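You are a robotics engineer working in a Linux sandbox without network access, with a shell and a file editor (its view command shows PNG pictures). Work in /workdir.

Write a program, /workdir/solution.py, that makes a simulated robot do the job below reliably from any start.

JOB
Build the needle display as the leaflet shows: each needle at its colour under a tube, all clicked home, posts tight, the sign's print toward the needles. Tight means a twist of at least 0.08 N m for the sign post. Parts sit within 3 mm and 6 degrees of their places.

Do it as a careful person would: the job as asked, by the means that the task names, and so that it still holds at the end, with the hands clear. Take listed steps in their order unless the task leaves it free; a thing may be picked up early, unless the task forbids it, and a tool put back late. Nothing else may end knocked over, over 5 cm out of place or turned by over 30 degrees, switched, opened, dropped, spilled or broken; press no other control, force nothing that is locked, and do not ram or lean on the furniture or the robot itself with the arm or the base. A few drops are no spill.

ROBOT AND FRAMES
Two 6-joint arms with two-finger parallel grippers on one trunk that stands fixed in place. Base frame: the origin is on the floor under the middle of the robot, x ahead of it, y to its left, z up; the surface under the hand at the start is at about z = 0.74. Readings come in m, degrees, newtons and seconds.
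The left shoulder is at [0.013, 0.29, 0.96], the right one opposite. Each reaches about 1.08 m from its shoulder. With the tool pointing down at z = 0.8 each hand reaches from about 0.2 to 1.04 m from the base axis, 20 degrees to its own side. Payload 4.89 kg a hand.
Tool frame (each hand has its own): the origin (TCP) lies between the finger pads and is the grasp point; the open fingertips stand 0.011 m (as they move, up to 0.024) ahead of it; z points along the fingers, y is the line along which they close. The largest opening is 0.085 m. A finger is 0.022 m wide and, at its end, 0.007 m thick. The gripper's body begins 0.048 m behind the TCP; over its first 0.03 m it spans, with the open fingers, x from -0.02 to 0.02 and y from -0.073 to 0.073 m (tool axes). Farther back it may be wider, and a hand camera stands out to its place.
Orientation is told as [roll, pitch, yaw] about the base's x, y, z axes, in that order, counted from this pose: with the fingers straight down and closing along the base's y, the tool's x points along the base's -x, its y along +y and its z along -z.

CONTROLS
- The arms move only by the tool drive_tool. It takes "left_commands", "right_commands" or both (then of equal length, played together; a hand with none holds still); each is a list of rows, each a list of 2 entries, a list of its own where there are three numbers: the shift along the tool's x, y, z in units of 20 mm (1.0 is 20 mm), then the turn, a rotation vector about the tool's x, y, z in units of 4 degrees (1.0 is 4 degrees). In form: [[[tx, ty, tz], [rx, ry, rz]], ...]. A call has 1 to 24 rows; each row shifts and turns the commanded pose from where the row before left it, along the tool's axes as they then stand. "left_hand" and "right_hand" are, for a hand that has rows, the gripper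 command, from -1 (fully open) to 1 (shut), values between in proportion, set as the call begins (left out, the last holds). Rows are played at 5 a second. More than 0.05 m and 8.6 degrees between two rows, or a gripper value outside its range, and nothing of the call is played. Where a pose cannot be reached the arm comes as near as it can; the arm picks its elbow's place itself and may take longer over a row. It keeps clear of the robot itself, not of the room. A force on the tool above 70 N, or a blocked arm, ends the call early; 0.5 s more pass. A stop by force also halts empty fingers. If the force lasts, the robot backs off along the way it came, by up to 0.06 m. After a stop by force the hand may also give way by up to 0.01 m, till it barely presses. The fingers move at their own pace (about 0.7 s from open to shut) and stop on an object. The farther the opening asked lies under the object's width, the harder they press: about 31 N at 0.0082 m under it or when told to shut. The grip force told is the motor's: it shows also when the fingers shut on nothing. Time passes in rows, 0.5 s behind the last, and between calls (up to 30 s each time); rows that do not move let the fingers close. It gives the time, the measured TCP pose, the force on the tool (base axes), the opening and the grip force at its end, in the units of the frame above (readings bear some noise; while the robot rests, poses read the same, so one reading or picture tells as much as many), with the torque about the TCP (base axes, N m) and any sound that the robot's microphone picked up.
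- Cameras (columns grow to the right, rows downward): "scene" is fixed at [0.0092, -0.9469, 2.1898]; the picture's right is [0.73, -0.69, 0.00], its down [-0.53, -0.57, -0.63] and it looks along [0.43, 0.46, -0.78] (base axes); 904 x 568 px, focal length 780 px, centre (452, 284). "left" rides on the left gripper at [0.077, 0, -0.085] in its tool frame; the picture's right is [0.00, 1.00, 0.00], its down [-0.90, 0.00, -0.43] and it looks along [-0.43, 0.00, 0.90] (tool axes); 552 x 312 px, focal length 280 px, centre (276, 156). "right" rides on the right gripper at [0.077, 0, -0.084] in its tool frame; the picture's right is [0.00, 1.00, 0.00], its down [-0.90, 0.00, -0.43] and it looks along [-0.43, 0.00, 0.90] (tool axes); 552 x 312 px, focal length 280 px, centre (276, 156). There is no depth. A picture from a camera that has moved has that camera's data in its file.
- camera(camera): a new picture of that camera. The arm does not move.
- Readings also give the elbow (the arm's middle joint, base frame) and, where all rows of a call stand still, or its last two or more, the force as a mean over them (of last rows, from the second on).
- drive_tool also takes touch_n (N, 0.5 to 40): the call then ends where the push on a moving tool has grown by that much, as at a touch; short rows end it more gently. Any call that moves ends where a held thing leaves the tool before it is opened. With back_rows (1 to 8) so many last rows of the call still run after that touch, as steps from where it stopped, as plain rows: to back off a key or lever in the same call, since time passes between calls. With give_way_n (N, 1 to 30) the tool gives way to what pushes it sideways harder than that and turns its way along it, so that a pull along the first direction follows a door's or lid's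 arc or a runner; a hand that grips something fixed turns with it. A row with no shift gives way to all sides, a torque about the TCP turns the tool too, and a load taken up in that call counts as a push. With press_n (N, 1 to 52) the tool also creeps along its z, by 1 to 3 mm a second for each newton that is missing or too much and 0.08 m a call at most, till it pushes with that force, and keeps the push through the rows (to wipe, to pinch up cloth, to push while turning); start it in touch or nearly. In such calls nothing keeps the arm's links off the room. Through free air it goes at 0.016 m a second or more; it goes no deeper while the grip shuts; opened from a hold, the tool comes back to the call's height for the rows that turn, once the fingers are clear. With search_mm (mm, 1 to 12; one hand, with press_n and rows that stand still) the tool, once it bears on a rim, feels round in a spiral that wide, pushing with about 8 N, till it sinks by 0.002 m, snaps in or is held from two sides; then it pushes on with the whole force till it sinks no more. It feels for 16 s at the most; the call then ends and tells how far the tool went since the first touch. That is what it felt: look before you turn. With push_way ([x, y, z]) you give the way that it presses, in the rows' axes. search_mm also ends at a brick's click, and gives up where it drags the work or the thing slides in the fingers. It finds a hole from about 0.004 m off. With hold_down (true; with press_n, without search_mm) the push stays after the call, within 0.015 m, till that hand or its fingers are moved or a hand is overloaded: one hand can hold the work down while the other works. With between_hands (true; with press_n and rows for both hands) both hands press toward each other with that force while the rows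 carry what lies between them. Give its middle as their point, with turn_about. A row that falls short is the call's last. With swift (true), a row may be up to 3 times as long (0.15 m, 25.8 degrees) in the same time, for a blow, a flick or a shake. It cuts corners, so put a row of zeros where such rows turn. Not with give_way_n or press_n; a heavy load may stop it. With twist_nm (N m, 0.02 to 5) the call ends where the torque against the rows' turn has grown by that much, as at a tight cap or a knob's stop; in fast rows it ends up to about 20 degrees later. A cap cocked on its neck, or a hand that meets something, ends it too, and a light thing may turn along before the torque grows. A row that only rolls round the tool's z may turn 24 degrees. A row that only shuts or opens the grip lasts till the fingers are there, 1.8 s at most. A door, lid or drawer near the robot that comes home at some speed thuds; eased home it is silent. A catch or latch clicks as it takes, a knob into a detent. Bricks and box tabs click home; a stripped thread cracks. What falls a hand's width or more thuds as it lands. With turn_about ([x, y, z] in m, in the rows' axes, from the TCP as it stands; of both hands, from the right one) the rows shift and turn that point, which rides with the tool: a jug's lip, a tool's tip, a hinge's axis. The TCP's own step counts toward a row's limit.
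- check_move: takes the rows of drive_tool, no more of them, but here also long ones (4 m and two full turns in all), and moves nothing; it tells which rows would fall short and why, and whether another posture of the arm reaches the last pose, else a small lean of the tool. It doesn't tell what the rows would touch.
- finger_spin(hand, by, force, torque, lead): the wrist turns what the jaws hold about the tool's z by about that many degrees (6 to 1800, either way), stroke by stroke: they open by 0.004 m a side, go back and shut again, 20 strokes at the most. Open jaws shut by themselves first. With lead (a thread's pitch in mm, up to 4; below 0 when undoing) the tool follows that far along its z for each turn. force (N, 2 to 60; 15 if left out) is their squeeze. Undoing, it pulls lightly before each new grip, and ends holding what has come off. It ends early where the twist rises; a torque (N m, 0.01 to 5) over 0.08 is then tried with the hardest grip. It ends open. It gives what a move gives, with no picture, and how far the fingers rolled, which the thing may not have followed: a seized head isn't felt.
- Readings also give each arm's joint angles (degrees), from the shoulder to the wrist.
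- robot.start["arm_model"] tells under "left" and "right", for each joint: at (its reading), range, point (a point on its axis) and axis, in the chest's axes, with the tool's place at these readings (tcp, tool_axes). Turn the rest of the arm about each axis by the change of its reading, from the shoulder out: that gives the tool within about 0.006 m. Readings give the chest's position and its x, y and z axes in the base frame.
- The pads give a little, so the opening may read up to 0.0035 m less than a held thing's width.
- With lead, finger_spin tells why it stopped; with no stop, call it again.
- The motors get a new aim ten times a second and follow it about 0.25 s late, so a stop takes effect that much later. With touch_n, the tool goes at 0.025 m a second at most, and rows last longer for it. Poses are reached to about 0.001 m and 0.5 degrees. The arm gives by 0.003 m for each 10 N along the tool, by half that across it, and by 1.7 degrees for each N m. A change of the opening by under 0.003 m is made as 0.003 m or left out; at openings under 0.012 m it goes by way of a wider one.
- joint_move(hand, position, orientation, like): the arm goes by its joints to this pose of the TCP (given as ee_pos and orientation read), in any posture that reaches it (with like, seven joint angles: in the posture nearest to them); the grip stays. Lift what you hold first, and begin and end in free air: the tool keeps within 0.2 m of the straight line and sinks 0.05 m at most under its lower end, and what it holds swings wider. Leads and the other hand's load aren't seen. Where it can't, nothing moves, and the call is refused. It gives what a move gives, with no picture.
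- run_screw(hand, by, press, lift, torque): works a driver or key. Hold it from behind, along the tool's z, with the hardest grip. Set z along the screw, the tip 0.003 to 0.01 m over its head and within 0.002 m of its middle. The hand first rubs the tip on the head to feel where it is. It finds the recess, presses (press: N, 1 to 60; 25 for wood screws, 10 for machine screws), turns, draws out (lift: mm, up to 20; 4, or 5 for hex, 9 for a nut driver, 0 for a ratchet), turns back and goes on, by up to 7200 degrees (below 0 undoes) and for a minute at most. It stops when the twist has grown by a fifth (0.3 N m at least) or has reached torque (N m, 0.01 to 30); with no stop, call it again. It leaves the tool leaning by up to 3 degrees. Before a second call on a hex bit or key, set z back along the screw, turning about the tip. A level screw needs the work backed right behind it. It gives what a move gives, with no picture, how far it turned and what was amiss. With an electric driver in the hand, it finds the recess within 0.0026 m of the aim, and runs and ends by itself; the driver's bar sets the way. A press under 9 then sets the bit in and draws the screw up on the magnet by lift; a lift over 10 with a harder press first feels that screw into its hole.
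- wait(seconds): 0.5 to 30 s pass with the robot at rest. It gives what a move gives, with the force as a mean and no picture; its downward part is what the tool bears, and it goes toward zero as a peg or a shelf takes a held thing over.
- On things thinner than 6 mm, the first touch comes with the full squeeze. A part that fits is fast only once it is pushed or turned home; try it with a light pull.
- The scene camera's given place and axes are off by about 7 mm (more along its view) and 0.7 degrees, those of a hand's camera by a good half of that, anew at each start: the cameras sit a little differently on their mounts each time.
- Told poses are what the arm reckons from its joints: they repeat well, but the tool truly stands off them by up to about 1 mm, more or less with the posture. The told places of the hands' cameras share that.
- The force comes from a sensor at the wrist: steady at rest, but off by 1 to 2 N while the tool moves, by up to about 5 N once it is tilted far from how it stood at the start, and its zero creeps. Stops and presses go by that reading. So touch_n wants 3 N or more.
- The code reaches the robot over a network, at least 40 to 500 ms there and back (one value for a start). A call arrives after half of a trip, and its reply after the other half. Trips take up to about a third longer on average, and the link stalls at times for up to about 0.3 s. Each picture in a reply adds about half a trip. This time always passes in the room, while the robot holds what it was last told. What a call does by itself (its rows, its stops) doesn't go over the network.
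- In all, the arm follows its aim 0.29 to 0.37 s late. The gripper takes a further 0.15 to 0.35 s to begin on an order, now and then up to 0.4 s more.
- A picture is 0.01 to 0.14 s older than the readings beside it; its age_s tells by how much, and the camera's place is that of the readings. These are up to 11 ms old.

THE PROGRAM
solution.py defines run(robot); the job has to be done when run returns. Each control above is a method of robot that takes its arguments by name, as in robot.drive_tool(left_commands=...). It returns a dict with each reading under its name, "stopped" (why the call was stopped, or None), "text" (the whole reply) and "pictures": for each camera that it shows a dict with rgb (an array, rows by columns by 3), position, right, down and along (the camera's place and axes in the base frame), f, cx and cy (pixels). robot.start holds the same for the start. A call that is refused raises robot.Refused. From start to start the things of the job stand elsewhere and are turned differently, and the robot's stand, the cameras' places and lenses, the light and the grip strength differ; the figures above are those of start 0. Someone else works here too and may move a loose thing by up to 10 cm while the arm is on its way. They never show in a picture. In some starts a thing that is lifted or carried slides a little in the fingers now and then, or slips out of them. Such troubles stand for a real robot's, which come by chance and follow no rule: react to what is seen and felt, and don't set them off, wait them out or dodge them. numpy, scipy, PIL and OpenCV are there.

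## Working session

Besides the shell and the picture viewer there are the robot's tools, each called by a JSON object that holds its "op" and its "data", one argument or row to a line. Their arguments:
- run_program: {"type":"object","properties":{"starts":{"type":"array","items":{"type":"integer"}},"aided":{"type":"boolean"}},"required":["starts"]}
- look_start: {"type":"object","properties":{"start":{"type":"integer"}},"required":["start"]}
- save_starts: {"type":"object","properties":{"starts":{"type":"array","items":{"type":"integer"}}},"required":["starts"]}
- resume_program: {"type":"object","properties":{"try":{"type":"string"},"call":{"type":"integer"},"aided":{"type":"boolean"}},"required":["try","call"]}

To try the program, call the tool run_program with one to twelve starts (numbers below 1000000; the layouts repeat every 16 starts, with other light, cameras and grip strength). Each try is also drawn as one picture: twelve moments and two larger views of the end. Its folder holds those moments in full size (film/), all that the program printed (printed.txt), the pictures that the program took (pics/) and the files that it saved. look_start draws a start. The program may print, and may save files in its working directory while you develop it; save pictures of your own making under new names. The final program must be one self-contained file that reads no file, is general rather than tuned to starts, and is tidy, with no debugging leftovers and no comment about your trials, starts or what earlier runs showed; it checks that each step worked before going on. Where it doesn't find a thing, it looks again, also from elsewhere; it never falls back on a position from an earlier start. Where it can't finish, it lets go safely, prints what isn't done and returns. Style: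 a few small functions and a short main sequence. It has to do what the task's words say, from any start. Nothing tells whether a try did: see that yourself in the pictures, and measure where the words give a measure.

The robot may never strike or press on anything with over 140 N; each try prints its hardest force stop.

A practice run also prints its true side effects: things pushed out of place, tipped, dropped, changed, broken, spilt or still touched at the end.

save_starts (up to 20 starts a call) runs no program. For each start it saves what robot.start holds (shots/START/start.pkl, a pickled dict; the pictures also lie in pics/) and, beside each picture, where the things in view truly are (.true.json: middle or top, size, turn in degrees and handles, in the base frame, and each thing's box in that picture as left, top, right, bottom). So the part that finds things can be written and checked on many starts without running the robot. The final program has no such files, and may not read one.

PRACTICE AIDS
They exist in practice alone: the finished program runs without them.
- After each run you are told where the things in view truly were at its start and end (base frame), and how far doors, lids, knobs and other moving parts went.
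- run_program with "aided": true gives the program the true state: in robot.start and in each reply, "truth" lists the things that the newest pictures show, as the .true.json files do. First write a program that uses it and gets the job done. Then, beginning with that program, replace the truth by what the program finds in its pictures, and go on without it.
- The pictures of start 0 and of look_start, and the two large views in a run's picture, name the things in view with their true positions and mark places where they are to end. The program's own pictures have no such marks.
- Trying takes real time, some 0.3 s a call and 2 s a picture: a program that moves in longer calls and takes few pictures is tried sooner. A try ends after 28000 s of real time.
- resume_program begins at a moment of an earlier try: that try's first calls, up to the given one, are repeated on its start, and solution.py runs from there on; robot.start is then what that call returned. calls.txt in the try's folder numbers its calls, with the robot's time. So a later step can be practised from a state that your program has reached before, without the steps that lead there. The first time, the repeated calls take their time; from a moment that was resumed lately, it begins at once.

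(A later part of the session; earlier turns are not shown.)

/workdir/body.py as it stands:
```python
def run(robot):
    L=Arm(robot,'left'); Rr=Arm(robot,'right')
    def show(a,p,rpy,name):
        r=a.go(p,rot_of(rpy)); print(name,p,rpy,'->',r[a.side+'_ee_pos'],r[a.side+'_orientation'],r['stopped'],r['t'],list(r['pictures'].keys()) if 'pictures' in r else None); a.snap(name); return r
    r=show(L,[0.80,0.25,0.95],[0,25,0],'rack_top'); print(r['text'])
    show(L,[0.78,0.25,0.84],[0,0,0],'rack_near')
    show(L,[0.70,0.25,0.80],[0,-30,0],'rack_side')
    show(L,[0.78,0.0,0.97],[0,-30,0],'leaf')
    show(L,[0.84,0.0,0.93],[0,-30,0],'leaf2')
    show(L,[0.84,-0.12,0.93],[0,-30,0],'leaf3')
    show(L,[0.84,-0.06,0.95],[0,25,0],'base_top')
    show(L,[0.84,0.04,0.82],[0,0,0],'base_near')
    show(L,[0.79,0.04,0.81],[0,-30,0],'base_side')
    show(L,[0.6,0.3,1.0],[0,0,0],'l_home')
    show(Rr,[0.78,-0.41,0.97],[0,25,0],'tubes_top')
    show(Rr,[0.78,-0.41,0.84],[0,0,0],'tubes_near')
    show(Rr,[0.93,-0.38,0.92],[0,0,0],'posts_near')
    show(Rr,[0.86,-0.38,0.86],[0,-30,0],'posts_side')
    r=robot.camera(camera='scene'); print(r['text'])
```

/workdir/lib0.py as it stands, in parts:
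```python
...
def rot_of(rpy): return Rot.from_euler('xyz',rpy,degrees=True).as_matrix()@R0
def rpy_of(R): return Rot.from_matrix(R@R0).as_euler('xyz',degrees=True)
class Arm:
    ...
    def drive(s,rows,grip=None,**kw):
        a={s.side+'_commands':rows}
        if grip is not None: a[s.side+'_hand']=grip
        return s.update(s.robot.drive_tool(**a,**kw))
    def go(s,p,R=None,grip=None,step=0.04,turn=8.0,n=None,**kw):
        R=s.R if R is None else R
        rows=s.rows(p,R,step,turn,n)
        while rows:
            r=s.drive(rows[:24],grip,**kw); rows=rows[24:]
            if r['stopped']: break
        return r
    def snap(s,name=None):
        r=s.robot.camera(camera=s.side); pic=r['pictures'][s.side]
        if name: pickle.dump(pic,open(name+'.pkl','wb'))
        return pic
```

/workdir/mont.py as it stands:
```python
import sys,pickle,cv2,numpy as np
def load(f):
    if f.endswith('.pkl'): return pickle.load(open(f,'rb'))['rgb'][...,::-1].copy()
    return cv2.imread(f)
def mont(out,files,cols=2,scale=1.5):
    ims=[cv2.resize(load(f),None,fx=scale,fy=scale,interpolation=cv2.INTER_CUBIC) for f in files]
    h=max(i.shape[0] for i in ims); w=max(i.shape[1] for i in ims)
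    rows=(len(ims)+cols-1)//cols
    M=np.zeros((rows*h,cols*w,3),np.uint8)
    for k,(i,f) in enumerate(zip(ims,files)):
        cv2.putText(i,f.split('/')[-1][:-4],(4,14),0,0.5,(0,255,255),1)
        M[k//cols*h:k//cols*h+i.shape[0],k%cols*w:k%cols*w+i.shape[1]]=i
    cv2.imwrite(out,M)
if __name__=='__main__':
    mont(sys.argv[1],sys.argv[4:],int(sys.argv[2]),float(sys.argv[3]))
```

View /workdir/view/a.png

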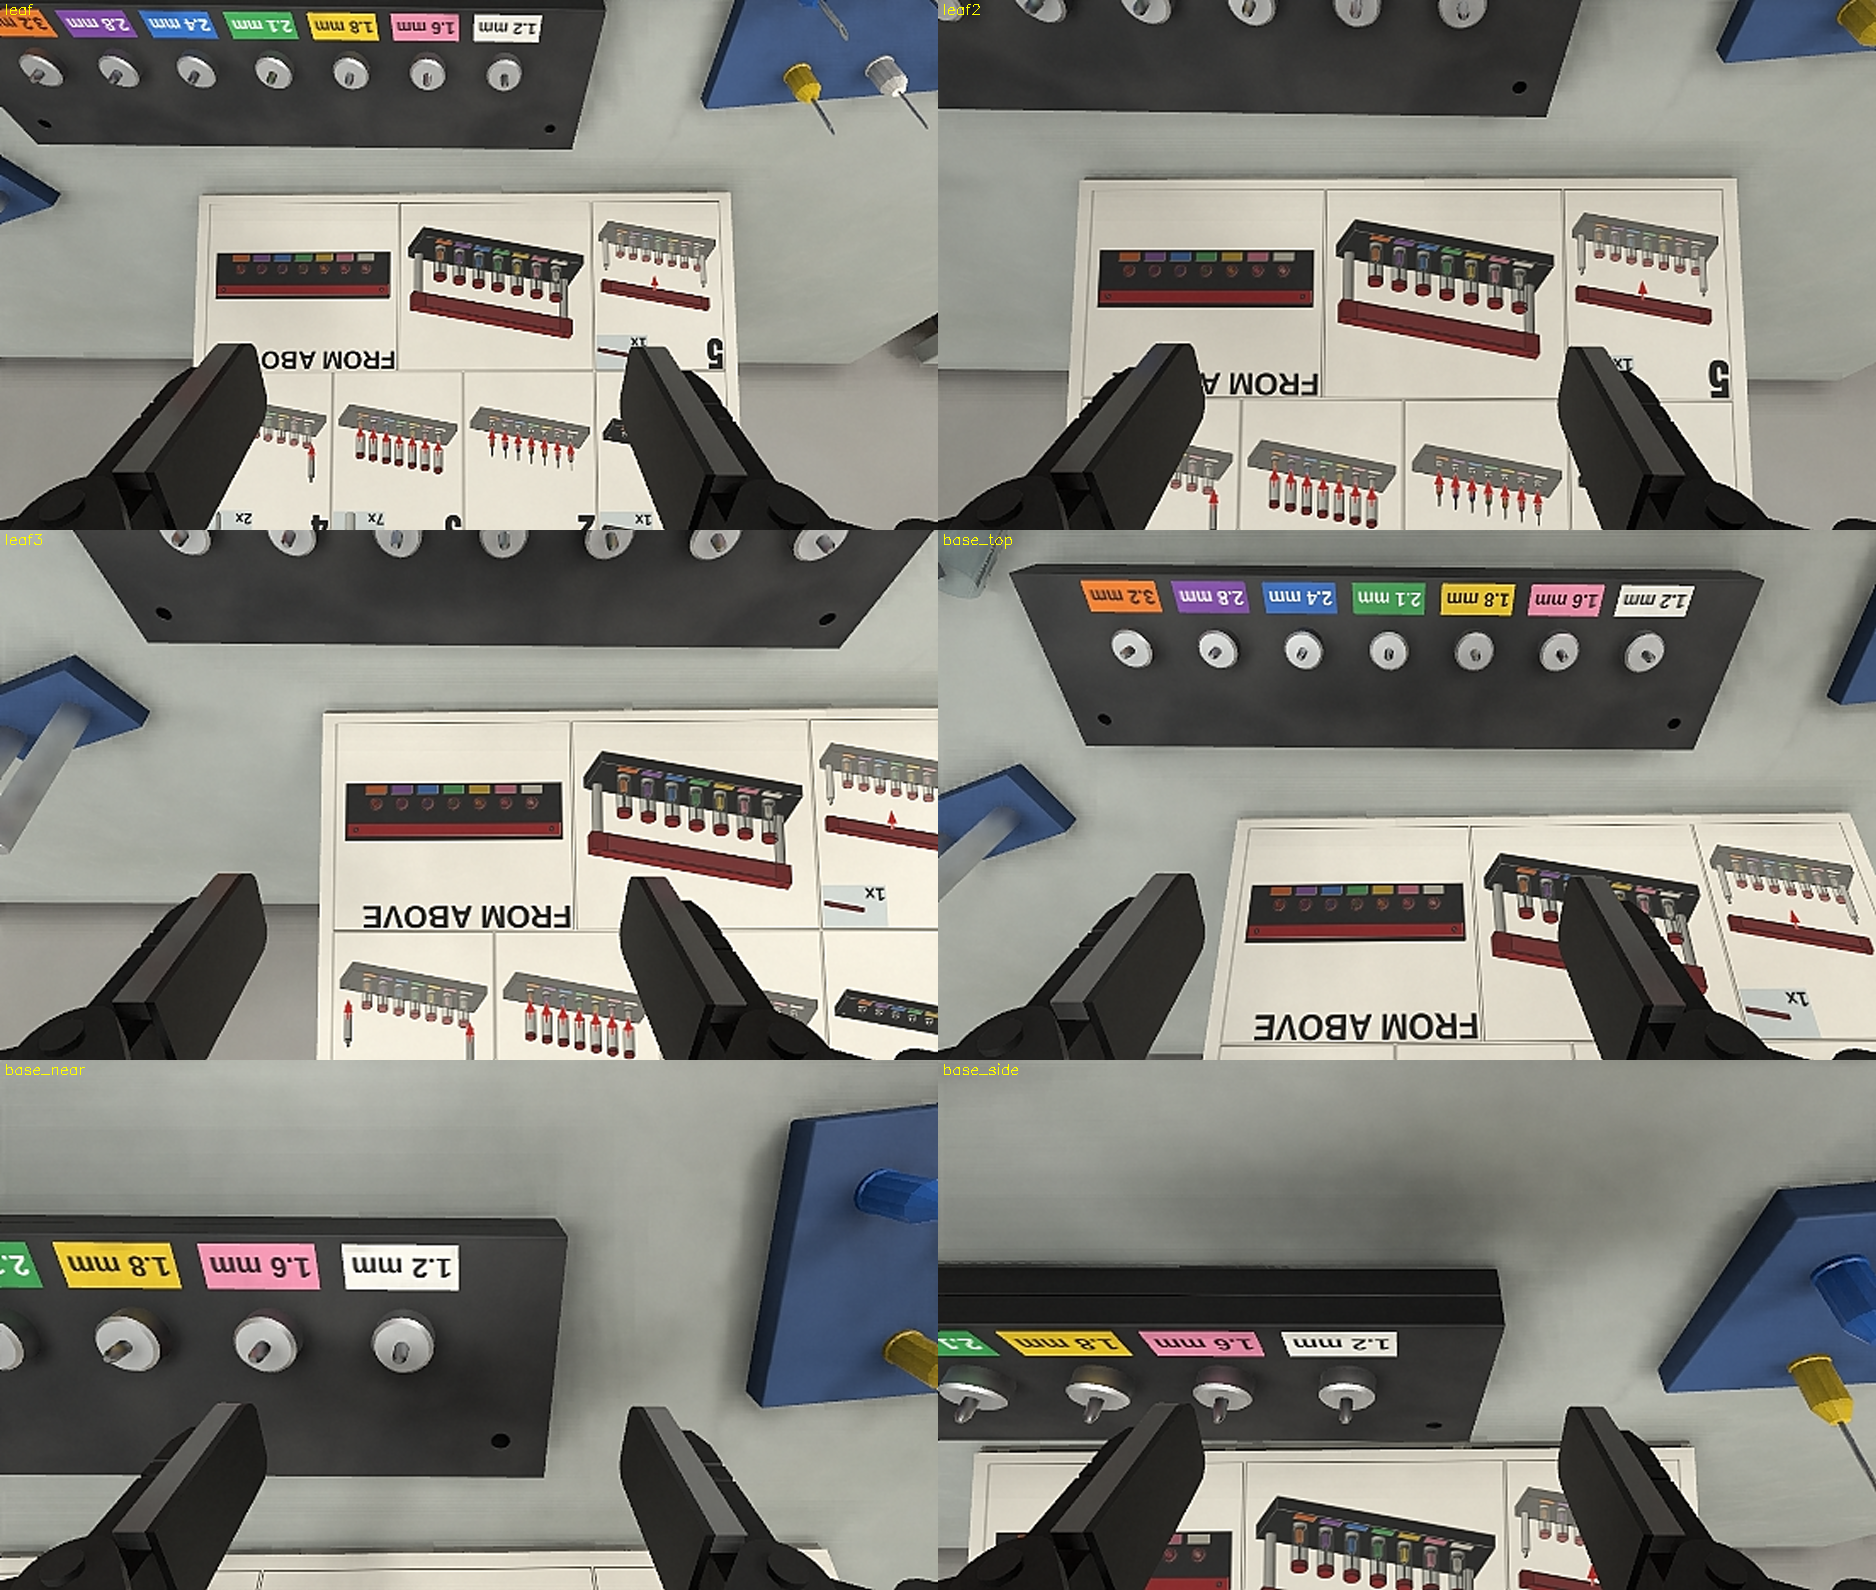

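View /workdir/view/b.png

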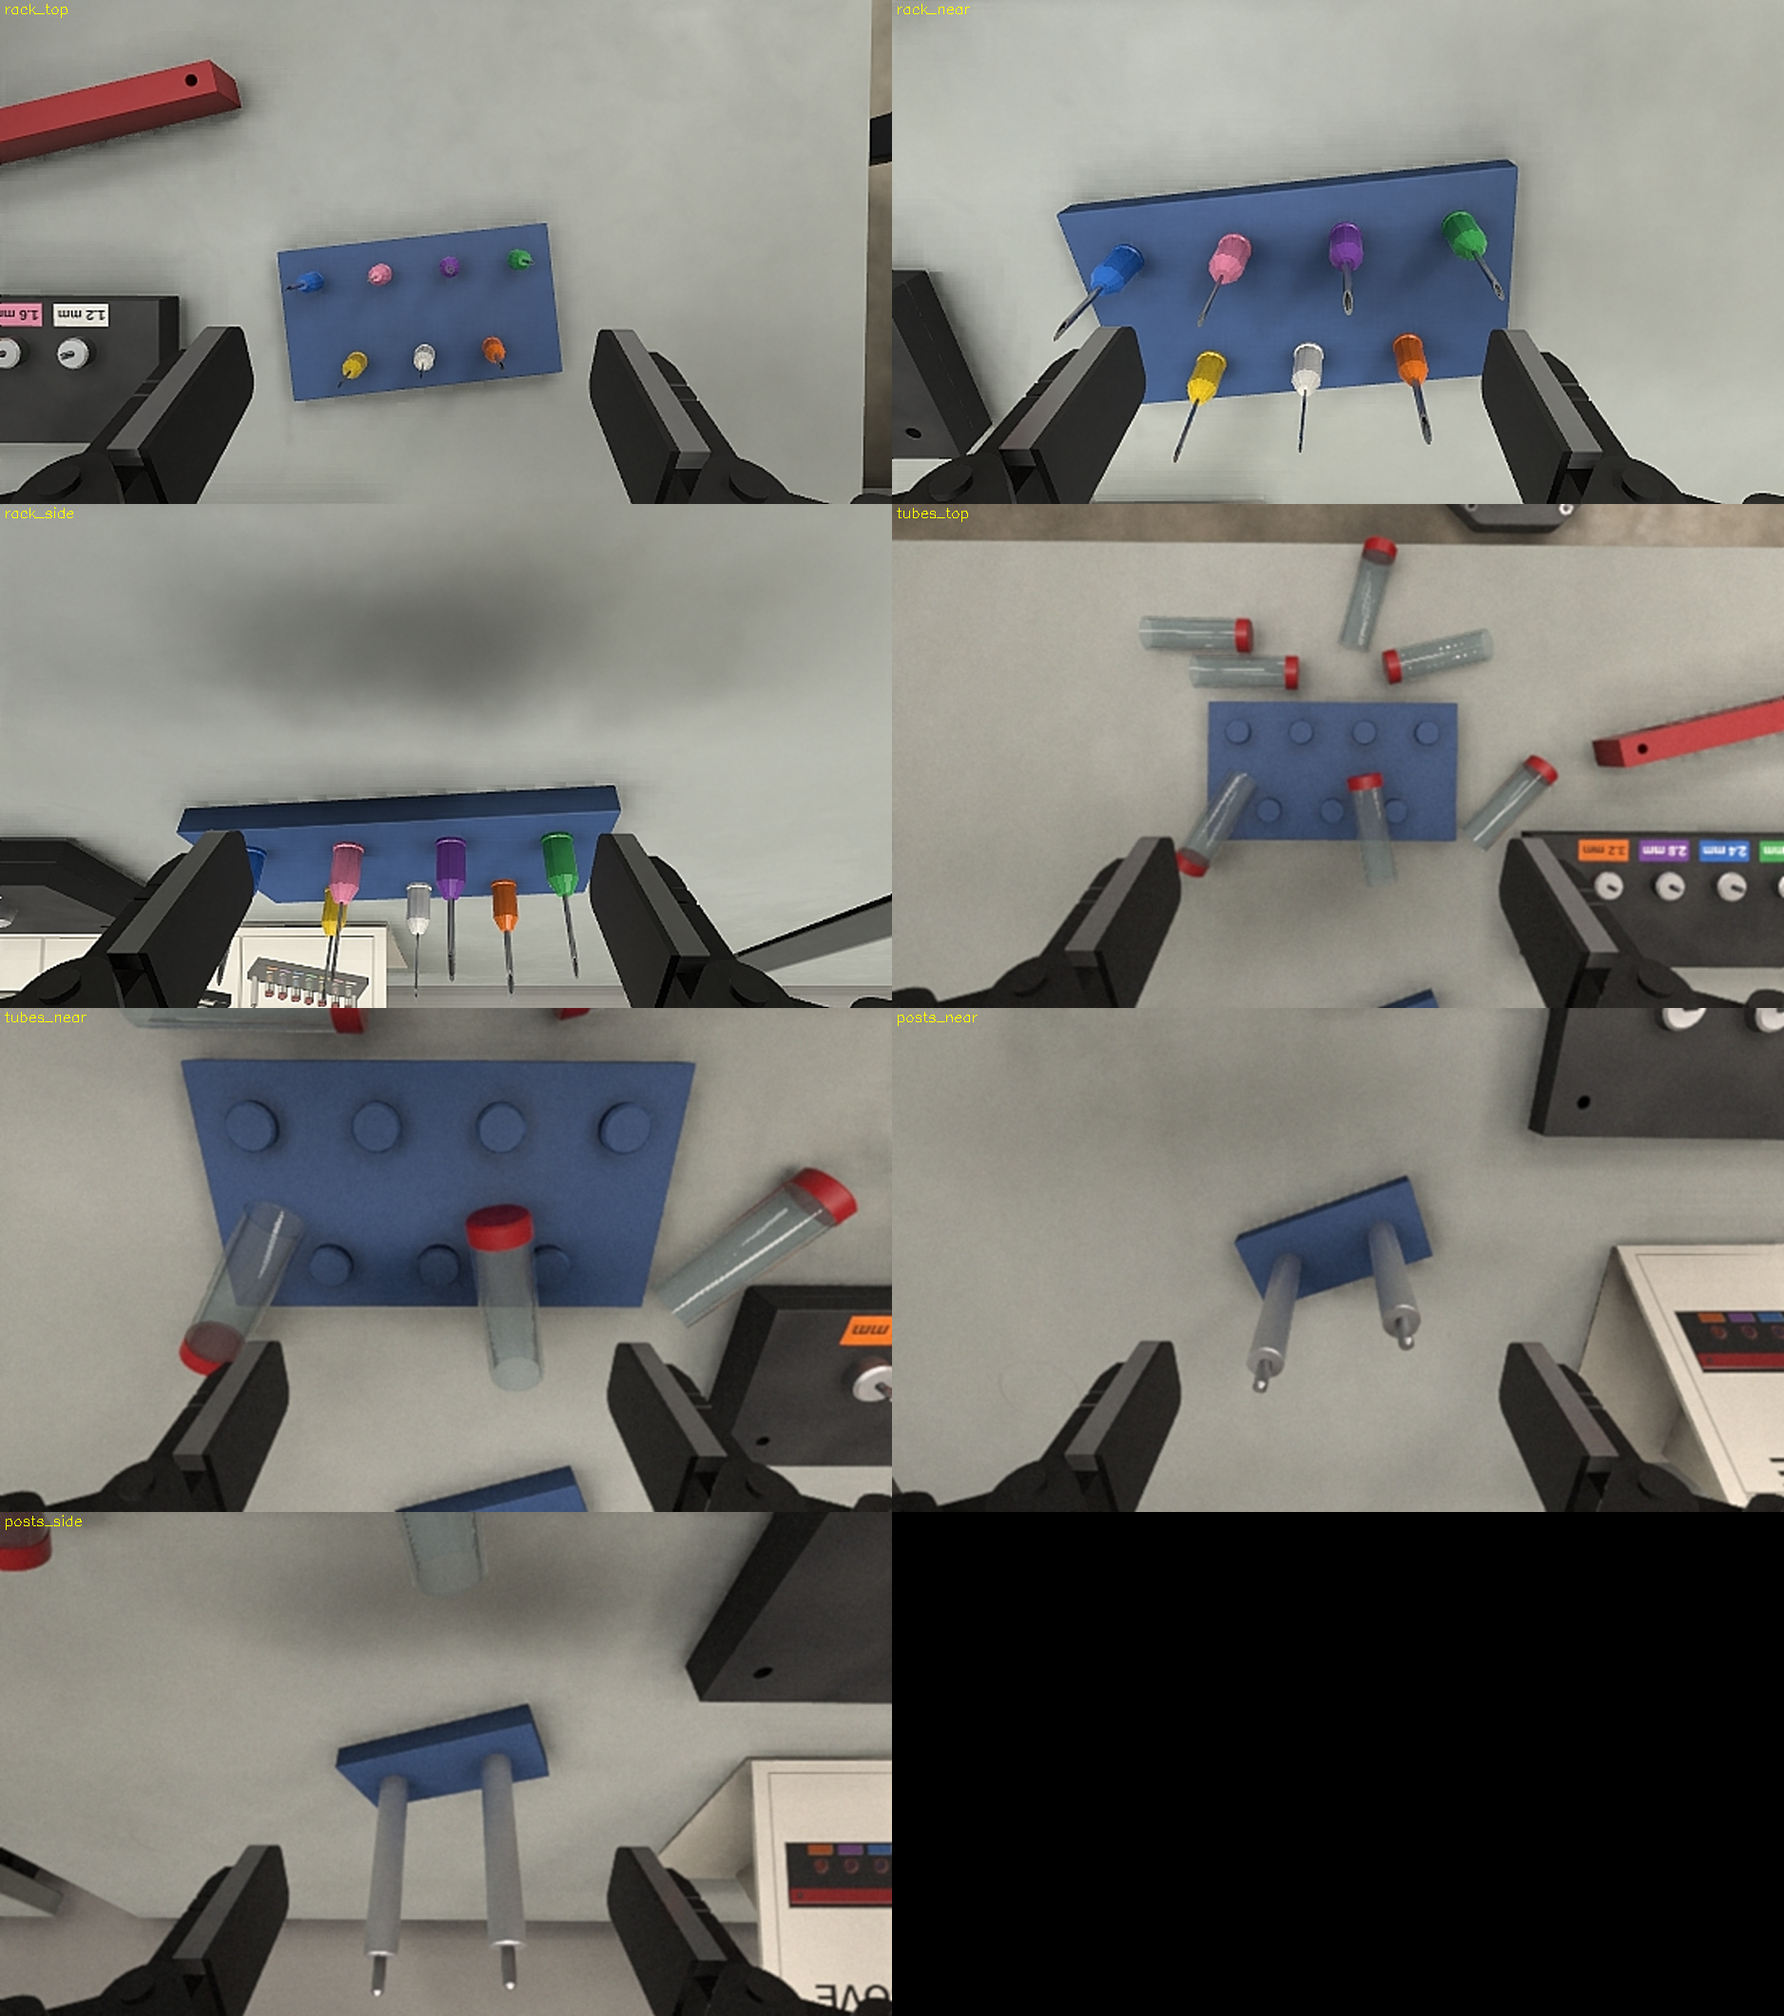

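```bash
cd /workdir; ls runs/002_start0/film; python3 -c "
from PIL import Image
im=Image.open('runs/002_start0/film.png'); print(im.size)
w,h=im.size
im.crop((0,int(h*0.55),w,h)).save('view/a.png')"
```

```text
00_0s.png
01_5s.png
02_5s.png
03_10s.png
04_16s.png
05_21s.png
06_21s.png
07_27s.png
08_34s.png
09_34s.png
10_34s.png
11_35s.png
(1280, 1000)
```

View /workdir/view/a.png

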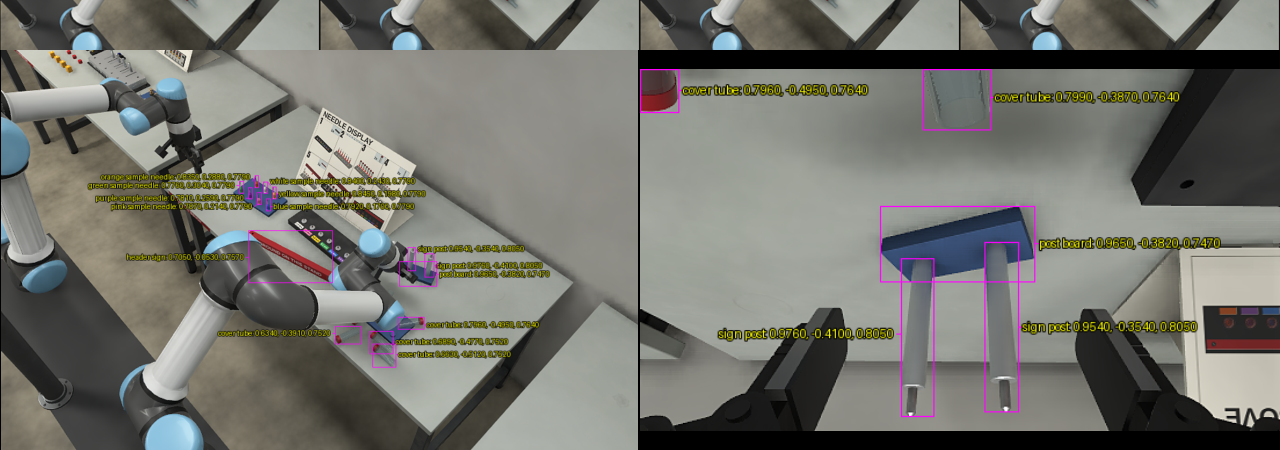

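```bash
cd /workdir; cat > body.py <<'EOF'
def run(robot):
    L=Arm(robot,'left'); Rr=Arm(robot,'right')
    seen={}
    def show(a,p,rpy,name,grip=None):
        r=a.go(p,rot_of(rpy),grip=grip); print(name,p,rpy,'->',r[a.side+'_ee_pos'],r[a.side+'_orientation'],r['stopped'],r['t'])
        r=robot.camera(camera=a.side); pic=r['pictures'][a.side]; pic['tcp']=a.p; pic['R']=a.R; pic['truth']=r.get('truth'); pic['other']=(Rr.p,Rr.R)
        pickle.dump(pic,open(name+'.pkl','wb'))
        for t in r.get('truth') or []:
            if t['name'] not in seen: seen[t['name']]=t; print('   ',t)
        return r
    Rr.go([0.6,-0.45,1.05],rot_of([0,0,0]))
    k=0
    for p,rpy in [([0.80,0.0,0.90],[0,0,0]),([0.78,0.05,0.84],[0,0,0]),([0.80,0.0,0.88],[0,0,60]),([0.80,0.02,0.88],[0,0,120]),([0.78,0.03,0.9],[0,0,40]),([0.80,0.0,0.88],[0,0,-50]),([0.80,0.02,0.86],[0,0,-100]),([0.78,0.03,0.88],[0,0,-150]),([0.76,0.0,0.88],[0,-10,-60]),([0.76,0.0,0.86],[0,-25,0]),([0.78,0.05,0.92],[0,15,0])]:
        show(L,p,rpy,'cal%02d'%k); k+=1
    L.go([0.75,0.1,0.9],rot_of([0,0,0]))
    print('small steps')
    for d in [0,0,0.0005,0.0005,0.0005,0.0005,-0.0005,-0.0005,-0.0005,-0.0005,0.002,-0.002,0.01,-0.01]:
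        r=L.drive([[[d/0.02,0,0],[0,0,0]]]); print(d,r['left_ee_pos'],r['left_orientation'],r['left_wrist_force'],r['t'])
    print(r.keys())
    # look at the right gripper from the left
    Rr.go([0.62,-0.2,0.95],rot_of([0,0,0]))
    L.go([0.62,0.2,1.0],rot_of([0,0,-90]))
    show(L,[0.62,0.06,1.03],[-65,0,0] if 0 else list(rpy_of(Rot.from_euler('z',-90,degrees=True).as_matrix()@rot_of([0,-65,0]))),'grip0')
    Rr.go([0.62,-0.2,0.95],rot_of([0,0,90]),grip=0.3)
    show(L,L.p,list(rpy_of(L.R)),'grip1')
    print(Rr.r['right_finger_gap'])
    for g in [-1,-0.5,0,0.2,0.4,0.6,0.8,1]:
        r=Rr.drive([[[0,0,0],[0,0,0]]],grip=g); print(g,r['right_finger_gap'],r['right_grip_force'],r['t'])
    show(L,L.p,list(rpy_of(L.R)),'grip2')
    Rr.snap('closed')
EOF
cat lib0.py body.py > solution.py
```

```text
(no output)
```

{"op": "run_program", "data": {
  "starts": [0],
  "aided": true
}}

```text
start 0: the program ran to its end; ended at 82 s after 56 calls; force stops 0; side effects: none; picture: runs/003_start0/film.png
truly, at the start (base frame, m): header sign middle [0.705, -0.053, 0.757], turned -76.0 degrees; white sample needle middle [0.84, 0.243, 0.779], turned -83.0 degrees; pink sample needle middle [0.787, 0.214, 0.779], turned -83.0 degrees; yellow sample needle middle [0.845, 0.198, 0.779], turned -83.0 degrees; green sample needle middle [0.776, 0.304, 0.779], turned -83.0 degrees; blue sample needle middle [0.792, 0.17, 0.779], turned -83.0 degrees; purple sample needle middle [0.781, 0.259, 0.779], turned -83.0 degrees; orange sample needle middle [0.835, 0.288, 0.779], turned -83.0 degrees; cover tube middle [0.677, -0.341, 0.752], turned -166.0 degrees; cover tube middle [0.634, -0.391, 0.752], turned -15.0 degrees; cover tube middle [0.689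, -0.477, 0.752], turned 179.0 degrees; cover tube middle [0.663, -0.512, 0.752], turned 179.0 degrees; cover tube middle [0.782, -0.288, 0.752], turned 46.0 degrees; cover tube middle [0.799, -0.387, 0.764], turned 99.0 degrees; cover tube middle [0.796, -0.495, 0.764], turned -120.0 degrees; sign post middle [0.954, -0.354, 0.805], turned -69.0 degrees
truly, at the end (base frame, m): header sign middle [0.705, -0.053, 0.757], turned -76.0 degrees; white sample needle middle [0.84, 0.243, 0.779], turned -83.0 degrees; pink sample needle middle [0.787, 0.214, 0.779], turned -83.0 degrees; yellow sample needle middle [0.845, 0.198, 0.779], turned -83.0 degrees; green sample needle middle [0.776, 0.304, 0.779], turned -83.0 degrees; purple sample needle middle [0.781, 0.259, 0.779], turned -83.0 degrees; orange sample needle middle [0.835, 0.288, 0.779], turned -83.0 degrees; cover tube middle [0.677, -0.341, 0.752], turned -166.0 degrees; cover tube middle [0.634, -0.391, 0.752], turned -15.0 degrees; cover tube middle [0.689, -0.477, 0.752], turned 179.0 degrees; cover tube middle [0.663, -0.512, 0.752], turned 179.0 degrees; cover tube middle [0.782, -0.288, 0.752], turned 46.0 degrees; cover tube middle [0.799, -0.387, 0.764], turned 99.0 degrees; cover tube middle [0.796, -0.495, 0.764], turned -120.0 degrees; sign post middle [0.954, -0.354, 0.805], turned -69.0 degrees; sign post middle [0.976, -0.41, 0.805], turned -69.0 degrees
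cal07 [0.78, 0.03, 0.88] [0, 0, -150] -> [0.7795, 0.0302, 0.8794] [0.1, 0.2, -149.9] None 25.1
cal08 [0.76, 0.0, 0.88] [0, -10, -60] -> [0.7604, -0.0002, 0.8802] [0.1, -10.0, -60.2] None 28.9
cal09 [0.76, 0.0, 0.86] [0, -25, 0] -> [0.7602, -0.0001, 0.8603] [0.0, -24.7, -0.1] None 31.9
cal10 [0.78, 0.05, 0.92] [0, 15, 0] -> [0.7806, 0.0501, 0.9196] [0.1, 15.1, 0.1] None 34.4
small steps
0 [0.7488, 0.0997, 0.9001] [0.1, -0.2, 0.1] [0.1, -0.4, 0.0] 37.4
0 [0.7488, 0.0997, 0.9001] [0.1, -0.2, 0.1] [-0.1, -0.3, -0.3] 38.6
0.0005 [0.7488, 0.0997, 0.9001] [0.1, -0.2, 0.1] [0.1, -0.4, 0.0] 39.7
0.0005 [0.748, 0.1005, 0.9001] [0.1, -0.2, 0.1] [0.4, 0.2, -0.2] 40.9
0.0005 [0.7476, 0.0997, 0.9001] [0.1, -0.2, 0.1] [0.3, 0.1, -0.5] 42.0
0.0005 [0.7476, 0.0997, 0.9001] [0.1, -0.2, 0.1] [0.1, 0.2, -0.4] 43.2
-0.0005 [0.7476, 0.0997, 0.9001] [0.1, -0.2, 0.1] [0.0, 0.1, -0.3] 44.3
-0.0005 [0.7484, 0.1004, 0.9001] [0.1, -0.2, 0.1] [-0.3, 0.2, -0.3] 45.5
-0.0005 [0.7482, 0.1002, 0.9003] [0.1, -0.2, 0.1] [-0.2, -0.1, -0.3] 46.6
-0.0005 [0.7496, 0.1002, 0.9005] [0.1, -0.2, 0.1] [0.4, 0.3, -0.1] 47.8
0.002 [0.7469, 0.1001, 0.9002] [0.1, -0.2, 0.1] [0.5, 0.2, -0.2] 48.9
-0.002 [0.7493, 0.0996, 0.9001] [0.1, -0.2, 0.1] [0.0, 0.3, -0.7] 50.1
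0.01 [0.7395, 0.1002, 0.8999] [0.1, -0.2, 0.1] [0.2, -0.3, -0.1] 51.2
-0.01 [0.7491, 0.1, 0.8999] [0.1, -0.2, 0.1] [-0.5, 0.2, -0.4] 52.4
dict_keys(['stopped', 'text', 't', 'left_ee_pos', 'left_orientation', 'left_wrist_force', 'left_wrist_torque', 'left_finger_gap', 'left_grip_force', 'left_joint angles', 'left_elbow', 'right_ee_pos', 'right_orientation', 'right_wrist_force', 'right_wrist_torque', 'right_finger_gap', 'right_grip_force', 'right_joint angles', 'right_elbow', "left joints allow a turn about the tool's z of", 'chest position', 'chest axes', 'truth', 'pictures'])
grip0 [0.62, 0.06, 1.03] [np.float64(6.3611093629270335e-15), np.float64(-65.0), np.float64(-90.0)] -> [0.6193, 0.0592, 1.0302] [-0.8, -64.7, -89.5] None 61.0
grip1 [0.6193 0.0592 1.0302] [np.float64(-0.8000000000000266), np.float64(-64.7), np.float64(-89.49999999999993)] -> [0.6193, 0.0593, 1.0301] [-0.8, -64.8, -89.6] None 66.0
0.0295
-1 0.0853 0.0 68.4
-0.5 0.0644 0.0 70.2
0 0.0424 0.1 71.7
0.2 0.0344 0.1 73.3
0.4 0.0252 0.0 74.9
0.6 0.0172 0.1 76.4
0.8 0.0088 0.1 78.0
1 0.0 24.9 79.6
grip2 [0.6193 0.0593 1.0301] [np.float64(-0.7999999999999757), np.float64(-64.79999999999998), np.float64(-89.60000000000002)] -> [0.6193, 0.0593, 1.0301] [-0.8, -64.8, -89.6] None 80.7
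```

```bash
cd /workdir; D=runs/003_start0; grep -E "^    \{" $D/printed.txt | cut -c1-260;  python3 mont.py view/a.png 2 1.4 $D/grip0.pkl $D/grip1.pkl $D/grip2.pkl $D/closed.pkl $D/cal03.pkl $D/cal07.pkl
```

```text
    {'name': 'header sign', 'centre': [0.705, -0.053, 0.757], 'size': [0.344, 0.02, 0.034], 'yaw': -76.0, 'tilt': 0, 'foot_top_z': [0.74, 0.774]}
    {'name': 'white sample needle', 'centre': [0.84, 0.243, 0.779], 'size': [0.013, 0.013, 0.054], 'yaw': -83.0, 'tilt': 0, 'foot_top_z': [0.752, 0.806]}
    {'name': 'pink sample needle', 'centre': [0.787, 0.214, 0.779], 'size': [0.013, 0.013, 0.054], 'yaw': -83.0, 'tilt': 0, 'foot_top_z': [0.752, 0.806]}
    {'name': 'yellow sample needle', 'centre': [0.845, 0.198, 0.779], 'size': [0.013, 0.013, 0.054], 'yaw': -83.0, 'tilt': 0, 'foot_top_z': [0.752, 0.806]}
    {'name': 'green sample needle', 'centre': [0.776, 0.304, 0.779], 'size': [0.013, 0.013, 0.054], 'yaw': -83.0, 'tilt': 0, 'foot_top_z': [0.752, 0.806]}
    {'name': 'blue sample needle', 'centre': [0.792, 0.17, 0.779], 'size': [0.013, 0.013, 0.054], 'yaw': -83.0, 'tilt': 0, 'foot_top_z': [0.752, 0.806]}
    {'name': 'purple sample needle', 'centre': [0.781, 0.259, 0.779], 'size': [0.013, 0.013, 0.054], 'yaw': -83.0, 'tilt': 0, 'foot_top_z': [0.752, 0.806]}
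    {'name': 'orange sample needle', 'centre': [0.835, 0.288, 0.779], 'size': [0.013, 0.013, 0.054], 'yaw': -83.0, 'tilt': 0, 'foot_top_z': [0.752, 0.806]}
    {'name': 'cover tube', 'centre': [0.677, -0.341, 0.752], 'size': [0.025, 0.025, 0.075], 'yaw': -166.0, 'tilt': 90, 'foot_top_z': [0.734, 0.77]}
    {'name': 'sign post', 'centre': [0.954, -0.354, 0.805], 'size': [0.016, 0.016, 0.12], 'yaw': -69.0, 'tilt': 0, 'foot_top_z': [0.745, 0.865]}
```

View /workdir/view/a.png

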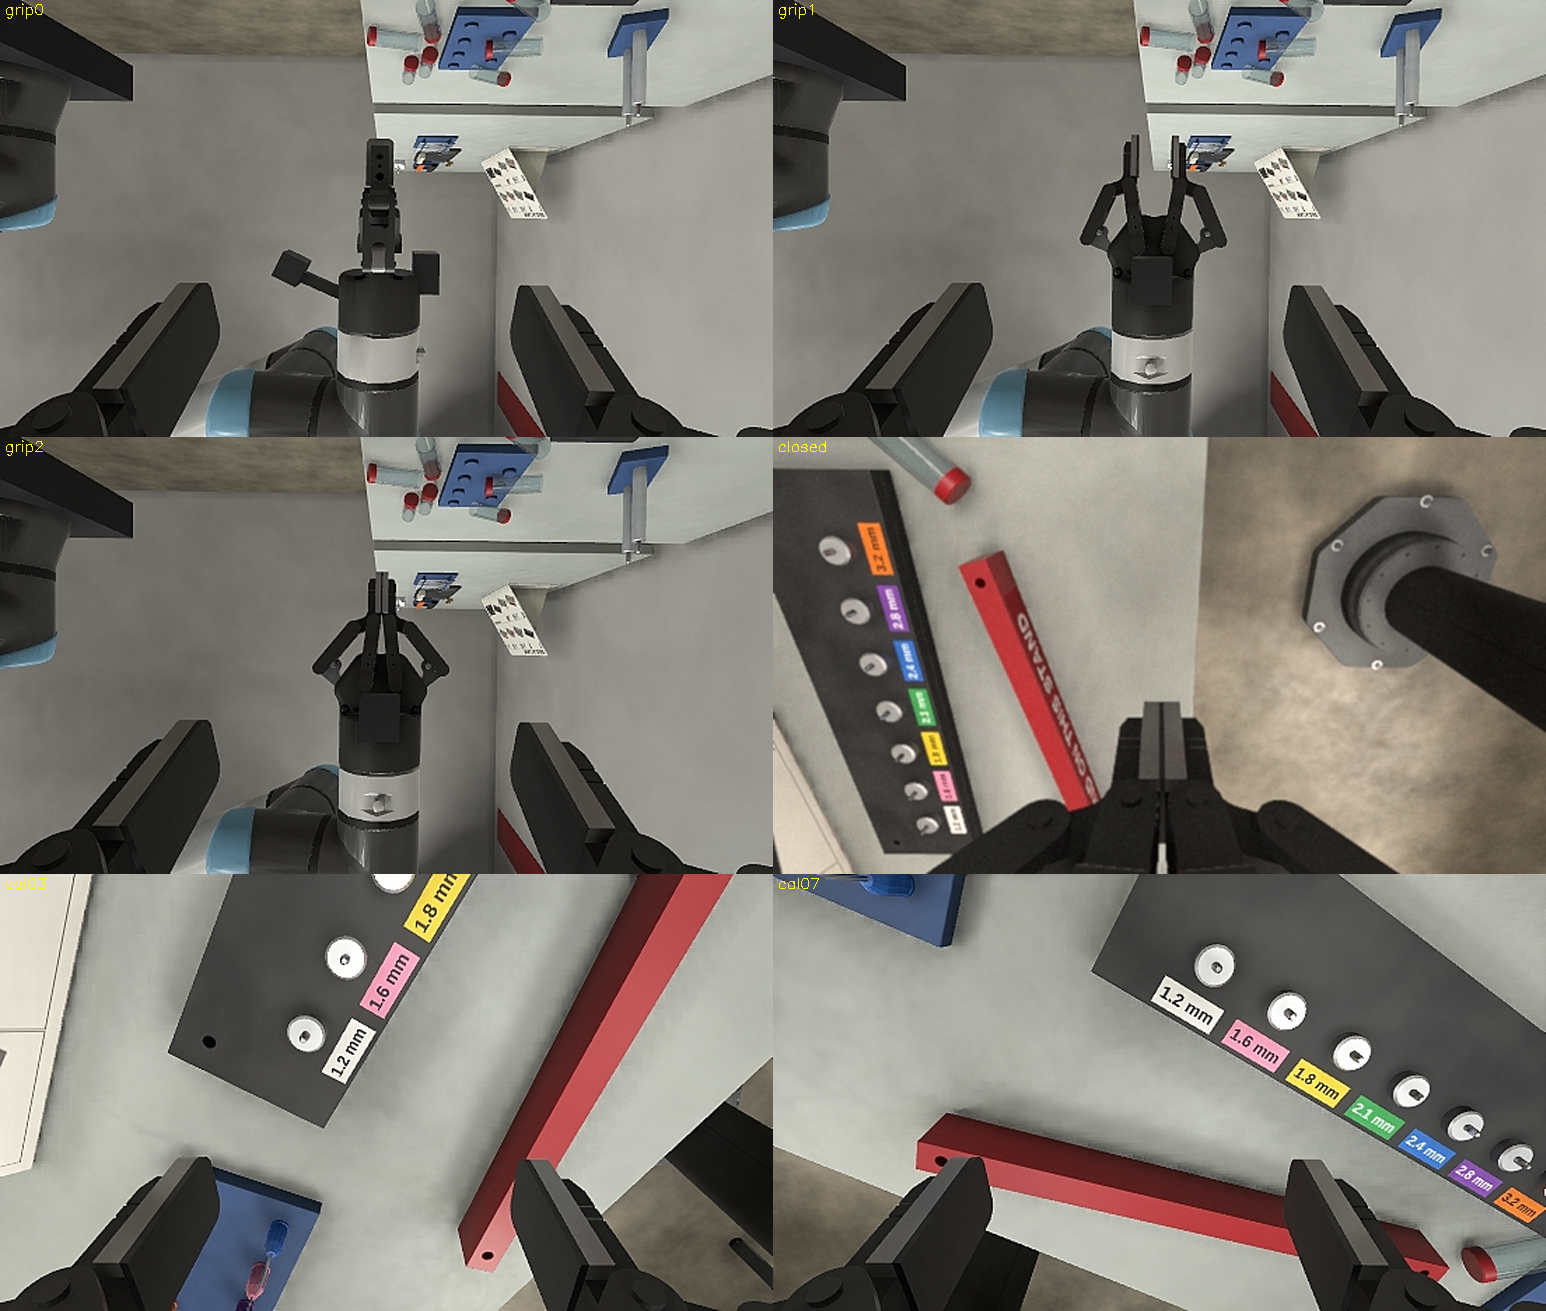

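```bash
cd /workdir; cat > geo.py <<'EOF'
import numpy as np, pickle, cv2, glob
from scipy.spatial.transform import Rotation as Rot
from scipy.optimize import least_squares
def cam(pic,d=np.zeros(6)):
    C=np.stack([pic['right'],pic['down'],pic['along']],1); u,_,vt=np.linalg.svd(C); C=u@vt
    return pic['position']+C@d[:3], C@Rot.from_rotvec(d[3:6]).as_matrix()
def proj(pic,P,d=np.zeros(6)):
    o,C=cam(pic,d); q=(np.asarray(P)-o)@C
    return q[...,:2]/q[...,2:]*pic['f']+[pic['cx'],pic['cy']]
def back(pic,uv,z,d=np.zeros(6)):
    o,C=cam(pic,d); uv=np.asarray(uv,float)
    r=np.concatenate([(uv-[pic['cx'],pic['cy']])/pic['f'],np.ones(uv.shape[:-1]+(1,))],-1)@C.T
    return o+r*((z-o[2])/r[...,2:])
def ortho(pic,x0,x1,y0,y1,z,res=0.00025,d=np.zeros(6)):
    X,Y=np.meshgrid(np.arange(x1,x0,-res),np.arange(y1,y0,-res),indexing='ij')
    uv=proj(pic,np.stack([X,Y,X*0+z],-1),d).astype(np.float32)
    return cv2.remap(pic['rgb'],uv[...,0],uv[...,1],cv2.INTER_CUBIC)
EOF
cat > t1.py <<'EOF'
from geo import *
pics=[pickle.load(open(f,'rb')) for f in sorted(glob.glob('runs/003_start0/cal*.pkl'))]
ims=[ortho(p,0.77,0.91,-0.24,0.14,0.758,0.0005) for p in pics[:10]]
M=np.vstack([np.hstack(ims[i:i+2]) for i in range(0,10,2)])
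cv2.imwrite('view/a.png',M[...,::-1])
EOF
python3 t1.py
```

```text
(no output)
```

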